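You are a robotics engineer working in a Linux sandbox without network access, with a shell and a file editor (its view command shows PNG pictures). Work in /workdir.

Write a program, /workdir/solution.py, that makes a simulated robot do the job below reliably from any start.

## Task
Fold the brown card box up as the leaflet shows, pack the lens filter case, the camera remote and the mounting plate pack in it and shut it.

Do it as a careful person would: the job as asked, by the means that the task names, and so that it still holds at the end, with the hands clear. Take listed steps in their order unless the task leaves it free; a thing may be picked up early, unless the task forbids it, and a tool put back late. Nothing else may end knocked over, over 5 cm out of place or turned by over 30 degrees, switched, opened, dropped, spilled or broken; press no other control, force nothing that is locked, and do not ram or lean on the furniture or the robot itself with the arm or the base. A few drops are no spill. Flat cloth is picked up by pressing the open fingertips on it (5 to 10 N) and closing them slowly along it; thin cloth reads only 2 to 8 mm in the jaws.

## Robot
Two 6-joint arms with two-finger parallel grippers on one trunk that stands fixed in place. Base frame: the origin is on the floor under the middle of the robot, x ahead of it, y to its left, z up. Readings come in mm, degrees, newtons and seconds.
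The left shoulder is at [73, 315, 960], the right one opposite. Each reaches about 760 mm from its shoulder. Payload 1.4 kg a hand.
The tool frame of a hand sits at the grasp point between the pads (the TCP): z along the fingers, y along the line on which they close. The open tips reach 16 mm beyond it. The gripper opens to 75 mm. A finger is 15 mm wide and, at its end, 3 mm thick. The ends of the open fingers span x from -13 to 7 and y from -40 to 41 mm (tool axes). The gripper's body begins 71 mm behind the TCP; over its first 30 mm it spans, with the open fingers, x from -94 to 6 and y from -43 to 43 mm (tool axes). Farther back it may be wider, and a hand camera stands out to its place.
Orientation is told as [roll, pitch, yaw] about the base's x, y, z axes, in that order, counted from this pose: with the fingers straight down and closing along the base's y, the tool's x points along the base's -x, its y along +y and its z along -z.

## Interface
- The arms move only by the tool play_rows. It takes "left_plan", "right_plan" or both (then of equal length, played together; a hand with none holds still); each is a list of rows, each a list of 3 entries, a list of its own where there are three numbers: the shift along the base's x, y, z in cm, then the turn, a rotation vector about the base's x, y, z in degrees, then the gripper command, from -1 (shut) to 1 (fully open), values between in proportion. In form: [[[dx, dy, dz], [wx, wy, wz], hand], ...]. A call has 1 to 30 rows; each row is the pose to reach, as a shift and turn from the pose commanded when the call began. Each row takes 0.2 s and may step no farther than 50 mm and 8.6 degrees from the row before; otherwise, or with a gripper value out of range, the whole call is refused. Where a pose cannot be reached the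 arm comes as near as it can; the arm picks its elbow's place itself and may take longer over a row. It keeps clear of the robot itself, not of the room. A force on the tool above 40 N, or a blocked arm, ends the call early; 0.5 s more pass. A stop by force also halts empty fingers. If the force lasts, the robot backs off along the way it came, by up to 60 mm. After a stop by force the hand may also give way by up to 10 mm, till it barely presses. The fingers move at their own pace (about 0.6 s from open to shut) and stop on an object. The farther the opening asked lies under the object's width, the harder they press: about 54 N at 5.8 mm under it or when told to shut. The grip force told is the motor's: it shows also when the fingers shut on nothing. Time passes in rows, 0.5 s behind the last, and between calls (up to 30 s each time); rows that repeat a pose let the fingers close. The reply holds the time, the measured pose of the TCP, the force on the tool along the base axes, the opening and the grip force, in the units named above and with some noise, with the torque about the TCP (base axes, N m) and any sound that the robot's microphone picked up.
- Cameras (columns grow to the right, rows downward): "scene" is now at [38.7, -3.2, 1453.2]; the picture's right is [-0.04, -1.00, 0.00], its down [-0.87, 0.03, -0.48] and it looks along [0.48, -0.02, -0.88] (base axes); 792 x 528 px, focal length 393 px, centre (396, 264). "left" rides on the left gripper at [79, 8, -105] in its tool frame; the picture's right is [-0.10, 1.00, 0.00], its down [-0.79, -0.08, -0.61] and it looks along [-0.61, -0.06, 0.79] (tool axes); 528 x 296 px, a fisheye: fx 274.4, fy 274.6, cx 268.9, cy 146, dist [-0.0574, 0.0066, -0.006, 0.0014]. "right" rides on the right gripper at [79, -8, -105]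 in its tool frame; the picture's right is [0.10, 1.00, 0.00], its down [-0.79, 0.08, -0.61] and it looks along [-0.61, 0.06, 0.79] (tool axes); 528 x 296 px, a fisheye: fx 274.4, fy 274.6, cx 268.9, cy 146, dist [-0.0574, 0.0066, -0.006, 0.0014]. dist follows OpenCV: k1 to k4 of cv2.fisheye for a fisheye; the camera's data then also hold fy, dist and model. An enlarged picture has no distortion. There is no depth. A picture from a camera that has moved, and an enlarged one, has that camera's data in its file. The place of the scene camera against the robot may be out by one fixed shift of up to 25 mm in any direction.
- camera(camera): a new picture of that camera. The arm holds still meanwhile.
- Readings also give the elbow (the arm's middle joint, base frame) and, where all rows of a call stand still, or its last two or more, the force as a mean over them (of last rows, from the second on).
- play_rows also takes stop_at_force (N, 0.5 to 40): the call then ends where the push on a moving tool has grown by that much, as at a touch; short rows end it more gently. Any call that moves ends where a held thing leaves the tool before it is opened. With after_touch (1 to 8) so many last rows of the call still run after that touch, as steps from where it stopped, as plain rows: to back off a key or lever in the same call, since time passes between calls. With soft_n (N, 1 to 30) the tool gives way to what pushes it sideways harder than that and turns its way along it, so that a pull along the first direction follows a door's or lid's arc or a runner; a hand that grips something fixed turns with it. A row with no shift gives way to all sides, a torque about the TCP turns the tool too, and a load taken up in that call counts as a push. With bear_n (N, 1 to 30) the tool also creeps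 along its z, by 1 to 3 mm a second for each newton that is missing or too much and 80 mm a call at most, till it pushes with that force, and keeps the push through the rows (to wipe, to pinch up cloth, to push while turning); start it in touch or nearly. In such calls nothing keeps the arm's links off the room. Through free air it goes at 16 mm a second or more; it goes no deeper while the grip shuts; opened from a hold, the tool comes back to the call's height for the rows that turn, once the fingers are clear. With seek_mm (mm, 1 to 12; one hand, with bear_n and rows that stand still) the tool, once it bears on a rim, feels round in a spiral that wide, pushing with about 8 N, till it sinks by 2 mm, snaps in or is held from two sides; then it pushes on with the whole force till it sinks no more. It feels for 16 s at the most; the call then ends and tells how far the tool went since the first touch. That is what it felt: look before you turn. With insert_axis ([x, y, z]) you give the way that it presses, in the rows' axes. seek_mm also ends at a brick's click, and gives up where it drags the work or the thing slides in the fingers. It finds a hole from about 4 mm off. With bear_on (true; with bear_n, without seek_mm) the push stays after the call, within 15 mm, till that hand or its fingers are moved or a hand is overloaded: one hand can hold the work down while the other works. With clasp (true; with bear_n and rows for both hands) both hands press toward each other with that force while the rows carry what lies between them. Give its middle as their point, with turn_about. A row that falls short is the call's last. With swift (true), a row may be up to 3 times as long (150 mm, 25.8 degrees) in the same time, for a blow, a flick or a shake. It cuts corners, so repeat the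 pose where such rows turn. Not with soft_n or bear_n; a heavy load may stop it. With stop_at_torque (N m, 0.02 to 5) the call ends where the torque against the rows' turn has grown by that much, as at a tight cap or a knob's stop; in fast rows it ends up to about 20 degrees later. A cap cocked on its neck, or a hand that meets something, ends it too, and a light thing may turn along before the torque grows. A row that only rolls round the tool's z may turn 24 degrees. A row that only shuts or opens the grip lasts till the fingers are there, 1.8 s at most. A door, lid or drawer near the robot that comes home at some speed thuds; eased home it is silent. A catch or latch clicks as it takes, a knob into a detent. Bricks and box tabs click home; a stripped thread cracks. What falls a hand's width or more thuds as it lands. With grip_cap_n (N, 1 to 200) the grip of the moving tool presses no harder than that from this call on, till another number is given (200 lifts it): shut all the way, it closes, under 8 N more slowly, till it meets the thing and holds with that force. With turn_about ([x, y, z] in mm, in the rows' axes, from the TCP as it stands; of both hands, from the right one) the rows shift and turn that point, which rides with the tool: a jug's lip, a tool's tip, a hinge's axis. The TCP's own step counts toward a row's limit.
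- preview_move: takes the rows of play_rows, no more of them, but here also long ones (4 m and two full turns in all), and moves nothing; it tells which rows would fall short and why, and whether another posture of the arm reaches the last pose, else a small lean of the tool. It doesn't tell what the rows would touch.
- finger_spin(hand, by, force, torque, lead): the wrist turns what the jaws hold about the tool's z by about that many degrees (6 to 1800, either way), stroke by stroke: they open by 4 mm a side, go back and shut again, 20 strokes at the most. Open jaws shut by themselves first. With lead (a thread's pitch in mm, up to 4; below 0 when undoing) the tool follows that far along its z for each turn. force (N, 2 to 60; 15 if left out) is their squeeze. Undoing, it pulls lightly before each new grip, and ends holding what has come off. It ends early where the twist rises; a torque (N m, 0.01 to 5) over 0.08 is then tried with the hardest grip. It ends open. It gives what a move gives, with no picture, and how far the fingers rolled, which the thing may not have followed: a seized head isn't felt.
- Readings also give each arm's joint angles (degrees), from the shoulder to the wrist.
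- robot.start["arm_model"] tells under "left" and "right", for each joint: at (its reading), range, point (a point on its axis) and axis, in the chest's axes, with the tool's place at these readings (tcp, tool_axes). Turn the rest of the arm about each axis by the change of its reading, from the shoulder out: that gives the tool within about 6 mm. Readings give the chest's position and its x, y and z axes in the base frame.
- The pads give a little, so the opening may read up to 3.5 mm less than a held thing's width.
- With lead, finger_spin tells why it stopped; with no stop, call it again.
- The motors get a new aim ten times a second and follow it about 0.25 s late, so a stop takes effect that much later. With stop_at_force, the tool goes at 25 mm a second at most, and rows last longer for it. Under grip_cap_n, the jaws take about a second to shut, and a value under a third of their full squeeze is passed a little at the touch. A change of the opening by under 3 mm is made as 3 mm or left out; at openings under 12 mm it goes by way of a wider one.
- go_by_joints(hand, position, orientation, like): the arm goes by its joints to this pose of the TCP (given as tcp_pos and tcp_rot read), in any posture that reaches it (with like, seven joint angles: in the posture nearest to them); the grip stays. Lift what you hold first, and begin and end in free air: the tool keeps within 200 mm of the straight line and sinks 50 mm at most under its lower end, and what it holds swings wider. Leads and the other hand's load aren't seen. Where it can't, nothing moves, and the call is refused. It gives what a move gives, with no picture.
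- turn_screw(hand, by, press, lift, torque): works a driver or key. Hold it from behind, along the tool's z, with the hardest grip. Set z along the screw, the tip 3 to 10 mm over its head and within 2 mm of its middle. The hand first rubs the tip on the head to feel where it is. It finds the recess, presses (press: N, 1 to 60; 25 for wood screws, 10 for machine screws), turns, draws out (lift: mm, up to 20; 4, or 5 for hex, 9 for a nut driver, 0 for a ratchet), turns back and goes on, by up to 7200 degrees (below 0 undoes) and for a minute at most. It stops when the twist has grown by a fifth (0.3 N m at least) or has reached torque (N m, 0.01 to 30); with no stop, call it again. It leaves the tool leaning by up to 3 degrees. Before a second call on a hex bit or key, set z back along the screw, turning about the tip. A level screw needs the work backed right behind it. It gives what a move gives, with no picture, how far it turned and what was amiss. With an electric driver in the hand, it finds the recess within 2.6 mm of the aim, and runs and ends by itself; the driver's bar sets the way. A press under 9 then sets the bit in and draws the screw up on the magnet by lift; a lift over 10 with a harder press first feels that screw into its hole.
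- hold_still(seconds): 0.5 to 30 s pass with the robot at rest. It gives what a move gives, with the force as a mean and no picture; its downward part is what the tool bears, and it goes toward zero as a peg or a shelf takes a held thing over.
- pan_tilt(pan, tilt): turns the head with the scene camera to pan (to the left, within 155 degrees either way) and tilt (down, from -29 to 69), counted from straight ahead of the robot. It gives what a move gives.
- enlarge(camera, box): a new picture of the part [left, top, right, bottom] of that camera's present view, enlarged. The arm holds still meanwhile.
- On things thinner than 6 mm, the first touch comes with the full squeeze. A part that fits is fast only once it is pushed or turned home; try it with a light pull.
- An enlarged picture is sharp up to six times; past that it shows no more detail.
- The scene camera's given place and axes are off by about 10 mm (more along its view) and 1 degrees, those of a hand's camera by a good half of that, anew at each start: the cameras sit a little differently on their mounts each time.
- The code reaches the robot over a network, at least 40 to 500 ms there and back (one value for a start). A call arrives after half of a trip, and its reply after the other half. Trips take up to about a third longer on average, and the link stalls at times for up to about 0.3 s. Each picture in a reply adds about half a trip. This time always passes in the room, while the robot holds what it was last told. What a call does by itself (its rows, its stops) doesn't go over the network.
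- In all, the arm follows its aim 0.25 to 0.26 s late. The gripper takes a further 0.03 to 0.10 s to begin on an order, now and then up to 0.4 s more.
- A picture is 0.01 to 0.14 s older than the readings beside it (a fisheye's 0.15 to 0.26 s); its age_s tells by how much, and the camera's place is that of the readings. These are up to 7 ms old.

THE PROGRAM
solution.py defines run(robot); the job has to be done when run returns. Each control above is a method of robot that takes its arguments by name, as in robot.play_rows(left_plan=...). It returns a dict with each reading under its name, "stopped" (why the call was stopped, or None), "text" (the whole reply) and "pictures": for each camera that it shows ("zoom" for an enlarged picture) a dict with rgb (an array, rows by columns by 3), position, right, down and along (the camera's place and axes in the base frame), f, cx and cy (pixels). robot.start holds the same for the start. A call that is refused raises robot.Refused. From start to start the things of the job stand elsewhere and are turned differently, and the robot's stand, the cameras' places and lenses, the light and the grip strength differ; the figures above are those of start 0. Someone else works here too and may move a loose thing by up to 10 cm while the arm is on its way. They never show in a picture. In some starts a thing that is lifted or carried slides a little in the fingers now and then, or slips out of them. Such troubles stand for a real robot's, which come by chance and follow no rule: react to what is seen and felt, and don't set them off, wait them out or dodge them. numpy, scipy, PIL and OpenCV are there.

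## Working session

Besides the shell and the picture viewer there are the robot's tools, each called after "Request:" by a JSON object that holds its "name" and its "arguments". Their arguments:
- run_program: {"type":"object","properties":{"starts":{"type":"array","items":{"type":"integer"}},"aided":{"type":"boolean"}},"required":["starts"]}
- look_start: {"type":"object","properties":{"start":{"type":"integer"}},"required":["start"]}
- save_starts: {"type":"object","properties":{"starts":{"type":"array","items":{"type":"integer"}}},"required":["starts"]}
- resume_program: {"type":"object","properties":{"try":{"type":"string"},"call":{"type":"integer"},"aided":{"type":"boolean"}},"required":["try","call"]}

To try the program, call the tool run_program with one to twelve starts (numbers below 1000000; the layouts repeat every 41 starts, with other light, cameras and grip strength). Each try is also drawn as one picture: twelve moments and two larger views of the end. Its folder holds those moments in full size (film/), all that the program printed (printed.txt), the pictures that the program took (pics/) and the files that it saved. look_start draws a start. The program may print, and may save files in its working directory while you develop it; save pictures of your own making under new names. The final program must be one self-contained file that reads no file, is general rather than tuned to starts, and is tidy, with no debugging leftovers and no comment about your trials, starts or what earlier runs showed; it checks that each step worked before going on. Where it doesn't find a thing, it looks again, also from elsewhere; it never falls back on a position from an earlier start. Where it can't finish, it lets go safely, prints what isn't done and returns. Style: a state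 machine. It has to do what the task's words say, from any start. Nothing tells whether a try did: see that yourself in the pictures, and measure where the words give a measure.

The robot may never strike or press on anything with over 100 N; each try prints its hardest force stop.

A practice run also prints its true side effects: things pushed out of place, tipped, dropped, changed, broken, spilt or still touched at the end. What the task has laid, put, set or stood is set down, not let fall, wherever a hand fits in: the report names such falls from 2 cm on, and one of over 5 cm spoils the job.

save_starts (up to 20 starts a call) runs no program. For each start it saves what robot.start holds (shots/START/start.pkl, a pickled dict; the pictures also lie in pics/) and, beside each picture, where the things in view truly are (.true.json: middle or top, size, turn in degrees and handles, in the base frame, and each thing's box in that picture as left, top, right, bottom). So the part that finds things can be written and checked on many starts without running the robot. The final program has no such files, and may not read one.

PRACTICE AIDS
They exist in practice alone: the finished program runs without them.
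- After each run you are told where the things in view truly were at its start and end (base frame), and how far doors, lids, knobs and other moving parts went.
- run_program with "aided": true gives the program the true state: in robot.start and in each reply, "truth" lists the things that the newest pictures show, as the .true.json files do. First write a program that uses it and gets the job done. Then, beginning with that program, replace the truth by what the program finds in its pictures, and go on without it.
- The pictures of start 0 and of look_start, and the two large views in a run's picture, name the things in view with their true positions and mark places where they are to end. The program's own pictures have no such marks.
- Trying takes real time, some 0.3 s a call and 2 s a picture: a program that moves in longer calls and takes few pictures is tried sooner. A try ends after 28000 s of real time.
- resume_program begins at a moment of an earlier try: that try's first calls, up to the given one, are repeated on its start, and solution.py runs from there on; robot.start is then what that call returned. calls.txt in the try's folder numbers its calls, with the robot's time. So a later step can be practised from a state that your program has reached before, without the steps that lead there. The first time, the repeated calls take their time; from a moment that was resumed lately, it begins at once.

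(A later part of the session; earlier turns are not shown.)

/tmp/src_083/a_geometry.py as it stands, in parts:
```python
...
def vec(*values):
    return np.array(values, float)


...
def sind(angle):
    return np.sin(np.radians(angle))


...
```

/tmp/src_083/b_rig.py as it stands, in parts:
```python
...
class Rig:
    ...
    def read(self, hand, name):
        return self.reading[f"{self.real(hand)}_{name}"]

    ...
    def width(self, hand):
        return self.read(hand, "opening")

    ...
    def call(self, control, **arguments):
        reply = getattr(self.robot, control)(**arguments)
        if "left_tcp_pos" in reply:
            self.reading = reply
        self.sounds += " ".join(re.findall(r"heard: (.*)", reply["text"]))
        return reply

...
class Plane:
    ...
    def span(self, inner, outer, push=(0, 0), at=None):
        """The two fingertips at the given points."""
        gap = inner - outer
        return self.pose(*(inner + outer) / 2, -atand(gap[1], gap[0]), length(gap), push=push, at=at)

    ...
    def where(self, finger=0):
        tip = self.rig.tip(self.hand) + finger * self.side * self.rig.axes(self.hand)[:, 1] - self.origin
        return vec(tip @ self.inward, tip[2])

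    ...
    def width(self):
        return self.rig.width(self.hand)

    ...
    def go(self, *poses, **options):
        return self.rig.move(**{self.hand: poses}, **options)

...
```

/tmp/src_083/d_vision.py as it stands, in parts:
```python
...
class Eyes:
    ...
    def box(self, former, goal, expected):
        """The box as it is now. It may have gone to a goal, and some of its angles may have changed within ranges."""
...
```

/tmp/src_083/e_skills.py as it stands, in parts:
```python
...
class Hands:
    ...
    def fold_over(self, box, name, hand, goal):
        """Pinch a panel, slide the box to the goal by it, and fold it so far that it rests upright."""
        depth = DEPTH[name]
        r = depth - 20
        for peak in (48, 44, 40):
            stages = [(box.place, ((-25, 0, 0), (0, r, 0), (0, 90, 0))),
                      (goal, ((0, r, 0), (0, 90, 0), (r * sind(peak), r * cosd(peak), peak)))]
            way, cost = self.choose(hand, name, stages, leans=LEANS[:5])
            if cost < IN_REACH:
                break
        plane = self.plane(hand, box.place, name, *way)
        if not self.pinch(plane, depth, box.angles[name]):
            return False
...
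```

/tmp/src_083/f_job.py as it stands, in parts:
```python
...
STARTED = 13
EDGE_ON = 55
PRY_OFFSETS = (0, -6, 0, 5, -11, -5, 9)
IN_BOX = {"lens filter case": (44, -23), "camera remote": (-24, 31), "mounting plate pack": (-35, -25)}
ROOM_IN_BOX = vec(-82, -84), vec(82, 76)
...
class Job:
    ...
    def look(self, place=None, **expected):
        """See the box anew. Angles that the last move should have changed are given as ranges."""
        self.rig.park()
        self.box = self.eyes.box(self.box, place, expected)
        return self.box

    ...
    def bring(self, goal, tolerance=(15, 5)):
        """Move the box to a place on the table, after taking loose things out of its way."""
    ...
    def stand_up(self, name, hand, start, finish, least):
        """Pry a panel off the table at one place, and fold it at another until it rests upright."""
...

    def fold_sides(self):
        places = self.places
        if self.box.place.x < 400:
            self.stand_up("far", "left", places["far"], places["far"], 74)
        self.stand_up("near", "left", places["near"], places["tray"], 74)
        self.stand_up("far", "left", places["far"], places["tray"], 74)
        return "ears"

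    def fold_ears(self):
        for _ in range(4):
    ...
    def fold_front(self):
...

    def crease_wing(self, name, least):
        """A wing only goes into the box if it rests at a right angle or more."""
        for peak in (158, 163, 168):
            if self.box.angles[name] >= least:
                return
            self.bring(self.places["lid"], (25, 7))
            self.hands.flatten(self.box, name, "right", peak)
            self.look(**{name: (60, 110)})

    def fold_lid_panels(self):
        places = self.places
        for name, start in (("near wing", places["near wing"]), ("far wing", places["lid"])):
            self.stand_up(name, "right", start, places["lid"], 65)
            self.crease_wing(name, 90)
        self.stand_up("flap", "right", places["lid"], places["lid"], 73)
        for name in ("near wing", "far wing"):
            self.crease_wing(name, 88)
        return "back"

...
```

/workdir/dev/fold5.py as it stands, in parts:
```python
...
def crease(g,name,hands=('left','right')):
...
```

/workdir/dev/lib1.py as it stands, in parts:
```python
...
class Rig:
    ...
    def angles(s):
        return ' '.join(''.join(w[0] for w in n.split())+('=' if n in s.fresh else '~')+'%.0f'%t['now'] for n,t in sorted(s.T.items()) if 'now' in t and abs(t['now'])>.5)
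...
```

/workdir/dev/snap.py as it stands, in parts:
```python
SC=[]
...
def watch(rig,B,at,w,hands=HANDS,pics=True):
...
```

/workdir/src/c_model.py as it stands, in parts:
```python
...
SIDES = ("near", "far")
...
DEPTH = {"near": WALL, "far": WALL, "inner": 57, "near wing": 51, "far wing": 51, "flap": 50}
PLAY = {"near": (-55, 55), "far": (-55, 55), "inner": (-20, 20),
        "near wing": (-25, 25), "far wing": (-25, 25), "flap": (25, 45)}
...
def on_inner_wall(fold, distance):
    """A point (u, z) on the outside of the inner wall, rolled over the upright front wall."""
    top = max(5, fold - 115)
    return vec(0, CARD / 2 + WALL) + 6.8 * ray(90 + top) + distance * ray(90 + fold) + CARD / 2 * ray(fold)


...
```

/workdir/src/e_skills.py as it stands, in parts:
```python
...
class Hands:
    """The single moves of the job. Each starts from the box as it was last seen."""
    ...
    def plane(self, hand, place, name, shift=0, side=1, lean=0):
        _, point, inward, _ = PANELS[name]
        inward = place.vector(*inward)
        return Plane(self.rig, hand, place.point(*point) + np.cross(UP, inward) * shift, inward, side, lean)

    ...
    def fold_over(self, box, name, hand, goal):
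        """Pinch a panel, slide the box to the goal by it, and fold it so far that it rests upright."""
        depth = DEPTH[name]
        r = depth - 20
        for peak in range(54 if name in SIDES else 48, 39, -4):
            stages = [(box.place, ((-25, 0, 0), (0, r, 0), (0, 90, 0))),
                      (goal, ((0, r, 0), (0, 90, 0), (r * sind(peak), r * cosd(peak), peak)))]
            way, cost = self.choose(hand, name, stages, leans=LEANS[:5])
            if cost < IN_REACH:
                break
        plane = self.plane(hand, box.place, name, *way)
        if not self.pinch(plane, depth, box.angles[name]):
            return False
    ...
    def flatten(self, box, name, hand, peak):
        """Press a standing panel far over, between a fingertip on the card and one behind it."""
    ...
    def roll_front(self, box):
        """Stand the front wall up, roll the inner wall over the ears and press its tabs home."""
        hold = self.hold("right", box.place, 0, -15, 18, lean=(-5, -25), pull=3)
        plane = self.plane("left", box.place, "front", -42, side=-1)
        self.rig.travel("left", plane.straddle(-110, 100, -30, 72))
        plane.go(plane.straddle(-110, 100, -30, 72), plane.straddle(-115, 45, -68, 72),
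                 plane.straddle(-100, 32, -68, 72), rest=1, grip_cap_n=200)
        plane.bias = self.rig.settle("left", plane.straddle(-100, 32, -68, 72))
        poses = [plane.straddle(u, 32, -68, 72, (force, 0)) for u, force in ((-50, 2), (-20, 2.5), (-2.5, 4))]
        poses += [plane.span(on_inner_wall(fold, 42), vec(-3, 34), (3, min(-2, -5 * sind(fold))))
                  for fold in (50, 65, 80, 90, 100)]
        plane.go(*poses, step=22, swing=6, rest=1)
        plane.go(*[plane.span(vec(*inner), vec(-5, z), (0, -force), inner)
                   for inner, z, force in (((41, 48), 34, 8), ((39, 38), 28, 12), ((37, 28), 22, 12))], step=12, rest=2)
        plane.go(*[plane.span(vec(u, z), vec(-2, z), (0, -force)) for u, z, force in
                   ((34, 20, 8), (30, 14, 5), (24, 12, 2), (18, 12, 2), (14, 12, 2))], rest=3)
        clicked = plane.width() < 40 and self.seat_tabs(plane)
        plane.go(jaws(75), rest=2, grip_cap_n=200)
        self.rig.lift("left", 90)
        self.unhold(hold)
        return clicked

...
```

Request:
{"name": "resume_program", "arguments": {"try": "083_start14", "call": 336, "aided": true}}

```text
start 14: the program ran to its end; ended at 501 s after 62 calls; force stops 7, the hardest at 43 N; side effects: none; picture: runs/091_start14/film.png
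truly, at the start (base frame, mm): brown card box middle [355.0, 134.0, 741.0], turned -170.0 degrees; lens filter case middle [676.0, 185.0, 748.0], turned 150.0 degrees; brown card box inside top [356.0, 132.0, 743.0], turned -170.0 degrees; camera remote middle [378.0, 469.0, 748.0], turned -31.0 degrees; mounting plate pack middle [622.0, -454.0, 748.0], turned -9.0 degrees; brown card box right back ear middle [257.0, -4.0, 741.0], turned to 0.0 degrees (shut 90.0, open 0.0); brown card box front wall middle [334.0, 253.0, 741.0], turned to -0.0 degrees (shut 90.0, open 0.0); brown card box right lid wing middle [290.0, -123.0, 741.0], turned to 0.0 degrees (shut 90.0, open 0.0); brown card box wall top middle [328.0, 285.0, 741.0], turned to -0.0 degrees (shut 90.0, open 0.0); brown card box back wall middle [377.0, 14.0, 741.0], turned to -0.0 degrees (shut 90.0, open 0.0); brown card box inner wall middle [322.0, 317.0, 741.0], turned to -0.0 degrees (shut 90.0, open 0.0); brown card box right front ear middle [215.0, 228.0, 741.0], turned to -0.0 degrees (shut 90.0, open 0.0); brown card box lid middle [397.0, -100.0, 741.0], turned to 0.0 degrees (shut 90.0, open 0.0); brown card box left front ear middle [453.0, 271.0, 741.0], turned to -0.0 degrees (shut 90.0, open 0.0); brown card box right side middle [236.0, 112.0, 741.0], turned to 0.0 degrees (shut 90.0, open 0.0); brown card box left side middle [474.0, 155.0, 741.0], turned to 0.0 degrees (shut 90.0, open 0.0)
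truly, at the end (base frame, mm): brown card box middle [421.0, 34.0, 742.0], turned -174.0 degrees; lens filter case middle [676.0, 185.0, 748.0], turned 150.0 degrees; brown card box inside top [421.0, 33.0, 743.0], turned -174.0 degrees; camera remote middle [378.0, 469.0, 748.0], turned -31.0 degrees; mounting plate pack middle [622.0, -454.0, 748.0], turned -9.0 degrees; brown card box inner wall middle [406.0, 180.0, 803.0], turned to 61.9 degrees (shut 90.0, open 0.0); brown card box wall top middle [406.0, 179.0, 773.0], turned to 1.8 degrees (shut 90.0, open 0.0); brown card box front wall middle [409.0, 151.0, 756.0], turned to 29.8 degrees (shut 90.0, open 0.0); brown card box right front ear middle [344.0, 117.0, 776.0], turned to 85.9 degrees (shut 90.0, open 0.0); brown card box left front ear middle [479.0, 135.0, 775.0], turned to 77.8 degrees (shut 90.0, open 0.0); brown card box right side middle [324.0, 25.0, 771.0], turned to 79.0 degrees (shut 90.0, open 0.0); brown card box left side middle [517.0, 44.0, 771.0], turned to 81.1 degrees (shut 90.0, open 0.0); brown card box left back ear middle [497.0, -49.0, 775.0], turned to 85.6 degrees (shut 90.0, open 0.0); brown card box right back ear middle [362.0, -62.0, 776.0], turned to 86.3 degrees (shut 90.0, open 0.0); brown card box back wall middle [433.0, -86.0, 742.0], turned to -0.2 degrees (shut 90.0, open 0.0); brown card box lid middle [445.0, -202.0, 741.0], turned to 0.1 degrees (shut 90.0, open 0.0)
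truly, parts that move: brown card box right back ear turns from 90 (shut) to 0 (open) degrees: 0 at the start, 0 to 86.6 on the way, 86.3 at the end; brown card box front wall turns from 90 (shut) to 0 (open) degrees: -0 at the start, -0 to 92.4 on the way, 29.8 at the end; brown card box right lid wing turns from 90 (shut) to 0 (open) degrees: 0 at the start, 0 to 0 on the way, 0 at the end; brown card box wall top turns from 90 (shut) to 0 (open) degrees: -0 at the start, -0 to 9.6 on the way, 1.8 at the end; brown card box back wall turns from 90 (shut) to 0 (open) degrees: -0 at the start, -1.2 to 0.1 on the way, -0.2 at the end; brown card box inner wall turns from 90 (shut) to 0 (open) degrees: -0 at the start, -0 to 107.3 on the way, 61.9 at the end; brown card box right front ear turns from 90 (shut) to 0 (open) degrees: -0 at the start, -0 to 101.6 on the way, 85.9 at the end; brown card box lid turns from 90 (shut) to 0 (open) degrees: 0 at the start, -0.2 to 0.1 on the way, 0.1 at the end
```

```bash
cd /workdir; tools/L 14 | sed 's/  */ /g; s/\[[-0-9]*, [-0-9, ]*\]//g; s/ r \[.*(/ (/' | tail -n +7
```

```text
352 move 431 l [-42.5 177.5 65.2] 72.0 [0. 0.2 0.5]  (394,145,11) n=79 f=75 nf=88 ff=88
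354 move 1519 l [-42.7 71.2 56.9] 53.3 [-0.3 8. 10.8]  (394,145,11) n=79 f=76 nf=101 ff=98 c1=92 c2=8 c3=71
356 move 1520 l [-43.8 70.9 54.5] 42.4 [-1.5 7.5 33.5]  (394,145,11) n=79 f=78 nf=102 ff=99 c1=92 c2=10 c3=81
358 move 1522 l [-44.8 75.7 53.9] 31.3 [-0.5 7.1 33. ]  (394,145,11) f=80 nf=97 ff=96 c1=92 c3=97
360 move 1541 l [-44.2 81.4 58.4] 19.9 [ 6.7 0.7 24.5]  (394,145,11) f=81 nf=95 ff=94 c1=91 c2=2 c3=105
 ! 361 g go stopped in row 7 (left hand): the force on the tool passed its limit at 42 N (the readings are from after the stop)
362 move 1538 l [-51.5 83.3 67.2] 20.4 [ 1.1 -0.3 6.9]  (391,142,13) f=81 nf=90 ff=89 c1=86 c2=6 c3=94
364 move 1538 l [-54.7 79.9 58. ] 15.5 [ 8.9 2. 32. ]  (391,141,13) f=81 nf=97 ff=98 c1=91 c2=8 c3=94
 ! 365 g go stopped in row 1 (left hand): the force on the tool passed its limit at 40 N (the readings are from after the stop)
366 move 1538 l [-62.7 83.7 70.6] 0.0 [2.5 0.5 6.6]  (387,135,15) f=81 nf=88 ff=88 c1=79 c2=5 c3=90
 ! 367 g go stopped in row 7 (left hand): the force on the tool passed its limit at 43 N (the readings are from after the stop)
368 move 1538 l [-71.7 90.8 74.8] 0.0 [0.3 0.8 1.7]  (386,132,16) f=81 ff=88 c1=66 c2=4 c3=85
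370 move 1538 l [-71.1 98.2 57.5] 0.0 [ 0.9 4.5 22.4]  (385,126,16) f=81 nf=80 ff=88 c1=51 c2=7 c3=102
 ! 371 g go stopped in row 8 (left hand): the force on the tool passed its limit at 40 N (the readings are from after the stop)
372 move 1538 l [-80.7 106. 68.7] 14.9 [-0.2 0.2 3.3]  (382,120,16) f=81 nf=80 ff=88 c1=50 c2=6 c3=103
374 move 1538 l [-75.4 100.2 57.6] 14.3 [ 4.2 5.3 29.5]  (382,120,16) f=81 ff=88 c1=54 c2=6 c3=103
376 move 1538 l [-75.3 98. 54.3] 0.0 [-1.5 6. 28.9]  (382,120,16) n=82 f=81 nf=80 ff=88 c2=7 c3=106
 ! 377 g go stopped in row 7 (left hand): the force on the tool passed its limit at 41 N (the readings are from after the stop)
378 move 1538 l [-85.7 101.7 65.9] 0.0 [-0.2 0.1 3.4]  (381,117,16) f=81 nf=81 ff=88 c2=6 c3=104
380 move 1538 l [-81.8 101.1 57.7] 0.0 [-5.7 4.5 23.9]  (381,117,16) f=81 nf=82 ff=88 c2=6 c3=105
 ! 381 g go stopped in row 8 (left hand): the force on the tool passed its limit at 42 N (the readings are from after the stop)
382 move 1538 l [-87.6 102.8 68.2] 14.9 [-0.1 -0.2 3.7]  (381,111,16) f=81 nf=88 ff=88 c1=52 c2=6 c3=103
384 move 1538 l [-81.2 97.8 56.4] 14.7 [-4.9 5.3 27.9]  (381,111,16) f=81 nf=93 ff=89 c1=54 c2=7 c3=105
386 move 1538 l [-81.3 96.2 54.1] 0.0 [-6.2 4.6 27.8]  (382,111,15) f=83 ff=81 c2=7 c3=106
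 ! 387 g go stopped in row 7 (left hand): the force on the tool passed its limit at 40 N (the readings are from after the stop)
388 move 1538 l [-91. 98.9 68.1] 0.0 [-1.8 1.4 3.1]  (380,107,16) f=81 ff=82 c2=6 c3=102
390 move 1538 l [-84.1 101.3 54.3] 0.0 [-8.2 4.2 21.5]  (382,107,16) f=82 ff=78 c1=41 c2=7 c3=107
392 move 1550 l [-50. 90.3 29.3] 0.0 [-1.7 1.9 1.7]  (413,75,9) n=79 f=81 ff=78 c1=16 c2=5 c3=100
394 move 1525 l [-34.7 87. 13.2] 75.0 [-0.1 1.6 2.8]  (421,34,6) n=79 f=81 ff=78 c1=24 c2=4 c3=83
396 move 435 l [-28.8 86.1 81.8] 75.0 [-0.2 0.4 -0.6]  (421,34,6) n=79 f=81 ff=78 c1=30 c2=2 c3=62
398 move 1311 l [-28.9 85.8 82. ] 75.0 [ 1.1 0.1 -1.6]  (421,34,6) n=79 f=81 ff=78 c1=30 c2=2 c3=62
340 roll_front -> False
end 398 clock 500.3 (421,34,6) n=79 f=81 nf=86 ff=78 fb=86 nb=86 c1=30 c2=2 c3=62 case [269.4 123.5] z0 t0 remote [ 2.7 437.1] z0 t0 pack [ 148.9 -506.3] z0 t0
```

```bash
cd /workdir && python3 - <<'E'
p='src/e_skills.py'; s=open(p).read()
s=s.replace("for peak in range(54 if name in SIDES else 48, 39, -4):","for peak in (48, 44, 40):")
a=s.index('        poses += [plane.span(on_inner_wall'); b=s.index('        clicked = plane.width()')
s=s[:a]+'''        poses += [plane.span(on_inner_wall(fold, 46), vec(-3, 34), (3, min(-2, -5 * sind(fold))))
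                  for fold in (50, 65, 80, 90, 100)]
        plane.go(*poses, step=22, swing=6, rest=1)
        plane.go(*[plane.span(vec(*inner), vec(-5, z), (0, -force), inner)
                   for inner, z, force in (((45, 48), 34, 8), ((43, 38), 28, 12), ((40, 28), 22, 12))], step=12, rest=2)
        plane.go(*[plane.span(vec(u, z), vec(-2, z), (0, -force)) for u, z, force in
                   ((37, 18, 8), (31, 13, 5), (24, 12, 2), (18, 12, 2), (14, 12, 2))], rest=3)
'''+s[b:]
s=s.replace("clicked = plane.width() < 40 and self","clicked = plane.width() < 40 and plane.where()[1] < 48 and self")
open(p,'w').write(s)
p='src/f_job.py'; s=open(p).read()
a=s.index('    def crease_wing'); b=s.index('    def fold_lid_panels')
s=s[:a]+s[b:]
s=s.replace('''    def fold_sides(self):''','''    def crease(self, name, hand, place, least, peaks):
        """Press a standing panel over, ever farther, until it rests at an angle."""
        for peak in peaks:
            if self.box.angles[name] >= least:
                return
            self.bring(place, (25, 7))
            self.hands.flatten(self.box, name, hand, peak)
            self.look(**{name: (70, 110)})

    def fold_sides(self):
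        """The sides have to rest upright, or their ears stand too high for the inner wall to pass."""''')
s=s.replace('''        self.stand_up("far", "left", places["far"], places["tray"], 74)
''','''        self.stand_up("far", "left", places["far"], places["tray"], 74)
        for name in SIDES:
            self.crease(name, "left", places["tray"], 85, (153, 158))
''')
s=s.replace('''    def fold_lid_panels(self):
''','''    def fold_lid_panels(self):
        """A wing only goes into the box if it rests at a right angle or more."""
''')
s=s.replace('self.crease_wing(name, 90)','self.crease(name, "right", places["lid"], 90, WING_PEAKS)')
s=s.replace('self.crease_wing(name, 88)','self.crease(name, "right", places["lid"], 88, WING_PEAKS)')
s=s.replace('EDGE_ON = 55\n','EDGE_ON = 55\nWING_PEAKS = (158, 163, 168)\n')
open(p,'w').write(s)
E
grep -v items runs/083_start14/log.txt | sed -n 5,30p | cut -c1-170
```

```text
130 drag (343,131,10) (372,140,10) 192.0
    143 (374,138,9) 
143 pry far left 192.0 0 [-55 -1 -10 c20]
    158 (373,138,10) f=16
161 fold_over far left (372,140,10) -> True [-55 -1 0 c11]
    172 (373,138,10) f=80
175 carry (395,140,10) [35 -1 -30 c311]
    183 (395,138,10) 
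183 pry near left 192.0 0 [0 1 10 c10]
    199 (397,138,9) n=12
202 pry near left 192.0 0 [0 1 10 c10]
    218 (396,138,9) n=20
221 fold_over near left (390,140,10) -> True [55 -1 -20 c16]
    232 (387,139,10) n=66 nf=2 | true n:79 nf:-1
    233 (386,139,10) n=79 nf=0
239 turn_ear near front ear
247 turn_ear far front ear
255 turn_ear far back ear
263 turn_ear near back ear
    275 (381,144,11) f=80 nf=86 ff=91 fb=86 nb=86
278 pry inner left 192.0 0 [-0 -1 0 c8]
    293 (382,142,11) f=75 c3=10
296 pry inner left 192.0 0 [-0 -1 0 c8]
    313 (381,142,11) f=73 c3=18
  ! 321 go pinch stopped in row 3 (left hand): the held thing left the tool
316 lift_front -> True
```

```bash
cd /workdir && sed -i 's/"inner": (-20, 20)/"inner": (16, 20)/' src/c_model.py && cat > dev/x1.py <<'E'
def experiment(job):
    rig=job.rig
    SC.append(rig.call('camera',camera='scene')['pictures']['scene'])
    job.fold_sides(); job.fold_ears()
    rf=Hands.roll_front
    def g(self,box):
        watch(rig,job.box,(0,65,40),300,hands=('left',)); return rf(self,box)
    Hands.roll_front=g
    job.fold_front()
E
tools/resume.py 083_start14 233 sides dev/snap.py dev/x1.py
```

```text
(no output)
```

Request:
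{"name": "resume_program", "arguments": {"try": "083_start14", "call": 233, "aided": true}}

```text
start 14: the program ran to its end; ended at 737 s after 411 calls; force stops 0; side effects: none; picture: runs/092_start14/film.png
truly, at the start (base frame, mm): brown card box middle [355.0, 134.0, 741.0], turned -170.0 degrees; lens filter case middle [676.0, 185.0, 748.0], turned 150.0 degrees; brown card box inside top [356.0, 132.0, 743.0], turned -170.0 degrees; camera remote middle [378.0, 469.0, 748.0], turned -31.0 degrees; mounting plate pack middle [622.0, -454.0, 748.0], turned -9.0 degrees; brown card box right back ear middle [257.0, -4.0, 741.0], turned to 0.0 degrees (shut 90.0, open 0.0); brown card box front wall middle [334.0, 253.0, 741.0], turned to -0.0 degrees (shut 90.0, open 0.0); brown card box right lid wing middle [290.0, -123.0, 741.0], turned to 0.0 degrees (shut 90.0, open 0.0); brown card box wall top middle [328.0, 285.0, 741.0], turned to -0.0 degrees (shut 90.0, open 0.0); brown card box back wall middle [377.0, 14.0, 741.0], turned to -0.0 degrees (shut 90.0, open 0.0); brown card box inner wall middle [322.0, 317.0, 741.0], turned to -0.0 degrees (shut 90.0, open 0.0); brown card box right front ear middle [215.0, 228.0, 741.0], turned to -0.0 degrees (shut 90.0, open 0.0); brown card box lid middle [397.0, -100.0, 741.0], turned to 0.0 degrees (shut 90.0, open 0.0); brown card box left front ear middle [453.0, 271.0, 741.0], turned to -0.0 degrees (shut 90.0, open 0.0); brown card box right side middle [236.0, 112.0, 741.0], turned to 0.0 degrees (shut 90.0, open 0.0); brown card box left side middle [474.0, 155.0, 741.0], turned to 0.0 degrees (shut 90.0, open 0.0)
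truly, at the end (base frame, mm): brown card box middle [429.0, 137.0, 742.0], turned -170.0 degrees; lens filter case middle [676.0, 185.0, 748.0], turned 150.0 degrees; brown card box inside top [429.0, 135.0, 743.0], turned -170.0 degrees; camera remote middle [378.0, 469.0, 748.0], turned -31.0 degrees; mounting plate pack middle [622.0, -454.0, 748.0], turned -9.0 degrees; brown card box wall top middle [413.0, 224.0, 801.0], turned to 84.9 degrees (shut 90.0, open 0.0); brown card box right front ear middle [351.0, 213.0, 772.0], turned to 89.6 degrees (shut 90.0, open 0.0); brown card box front wall middle [412.0, 227.0, 771.0], turned to 89.5 degrees (shut 90.0, open 0.0); brown card box inner wall middle [413.0, 220.0, 772.0], turned to 94.4 degrees (shut 90.0, open 0.0); brown card box left front ear middle [474.0, 235.0, 772.0], turned to 89.6 degrees (shut 90.0, open 0.0); brown card box right side middle [338.0, 120.0, 771.0], turned to 89.0 degrees (shut 90.0, open 0.0); brown card box lid flap middle [491.0, -206.0, 742.0], turned to 0.4 degrees (shut 90.0, open 0.0)
truly, parts that move: brown card box right back ear turns from 90 (shut) to 0 (open) degrees: 0 at the start, -7.9 to 149.1 on the way, 86.1 at the end; brown card box front wall turns from 90 (shut) to 0 (open) degrees: -0 at the start, -0.2 to 91.2 on the way, 89.5 at the end; brown card box right lid wing turns from 90 (shut) to 0 (open) degrees: 0 at the start, 0 to 0.2 on the way, 0.1 at the end; brown card box wall top turns from 90 (shut) to 0 (open) degrees: -0 at the start, -0.4 to 86.2 on the way, 84.9 at the end; brown card box back wall turns from 90 (shut) to 0 (open) degrees: -0 at the start, -1.5 to 1.1 on the way, -0.2 at the end; brown card box inner wall turns from 90 (shut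) to 0 (open) degrees: -0 at the start, -0.3 to 120 on the way, 94.4 at the end; brown card box right front ear turns from 90 (shut) to 0 (open) degrees: -0 at the start, -7.9 to 150.5 on the way, 89.6 at the end; brown card box lid turns from 90 (shut) to 0 (open) degrees: 0 at the start, -0.6 to 1.2 on the way, 0.1 at the end
```

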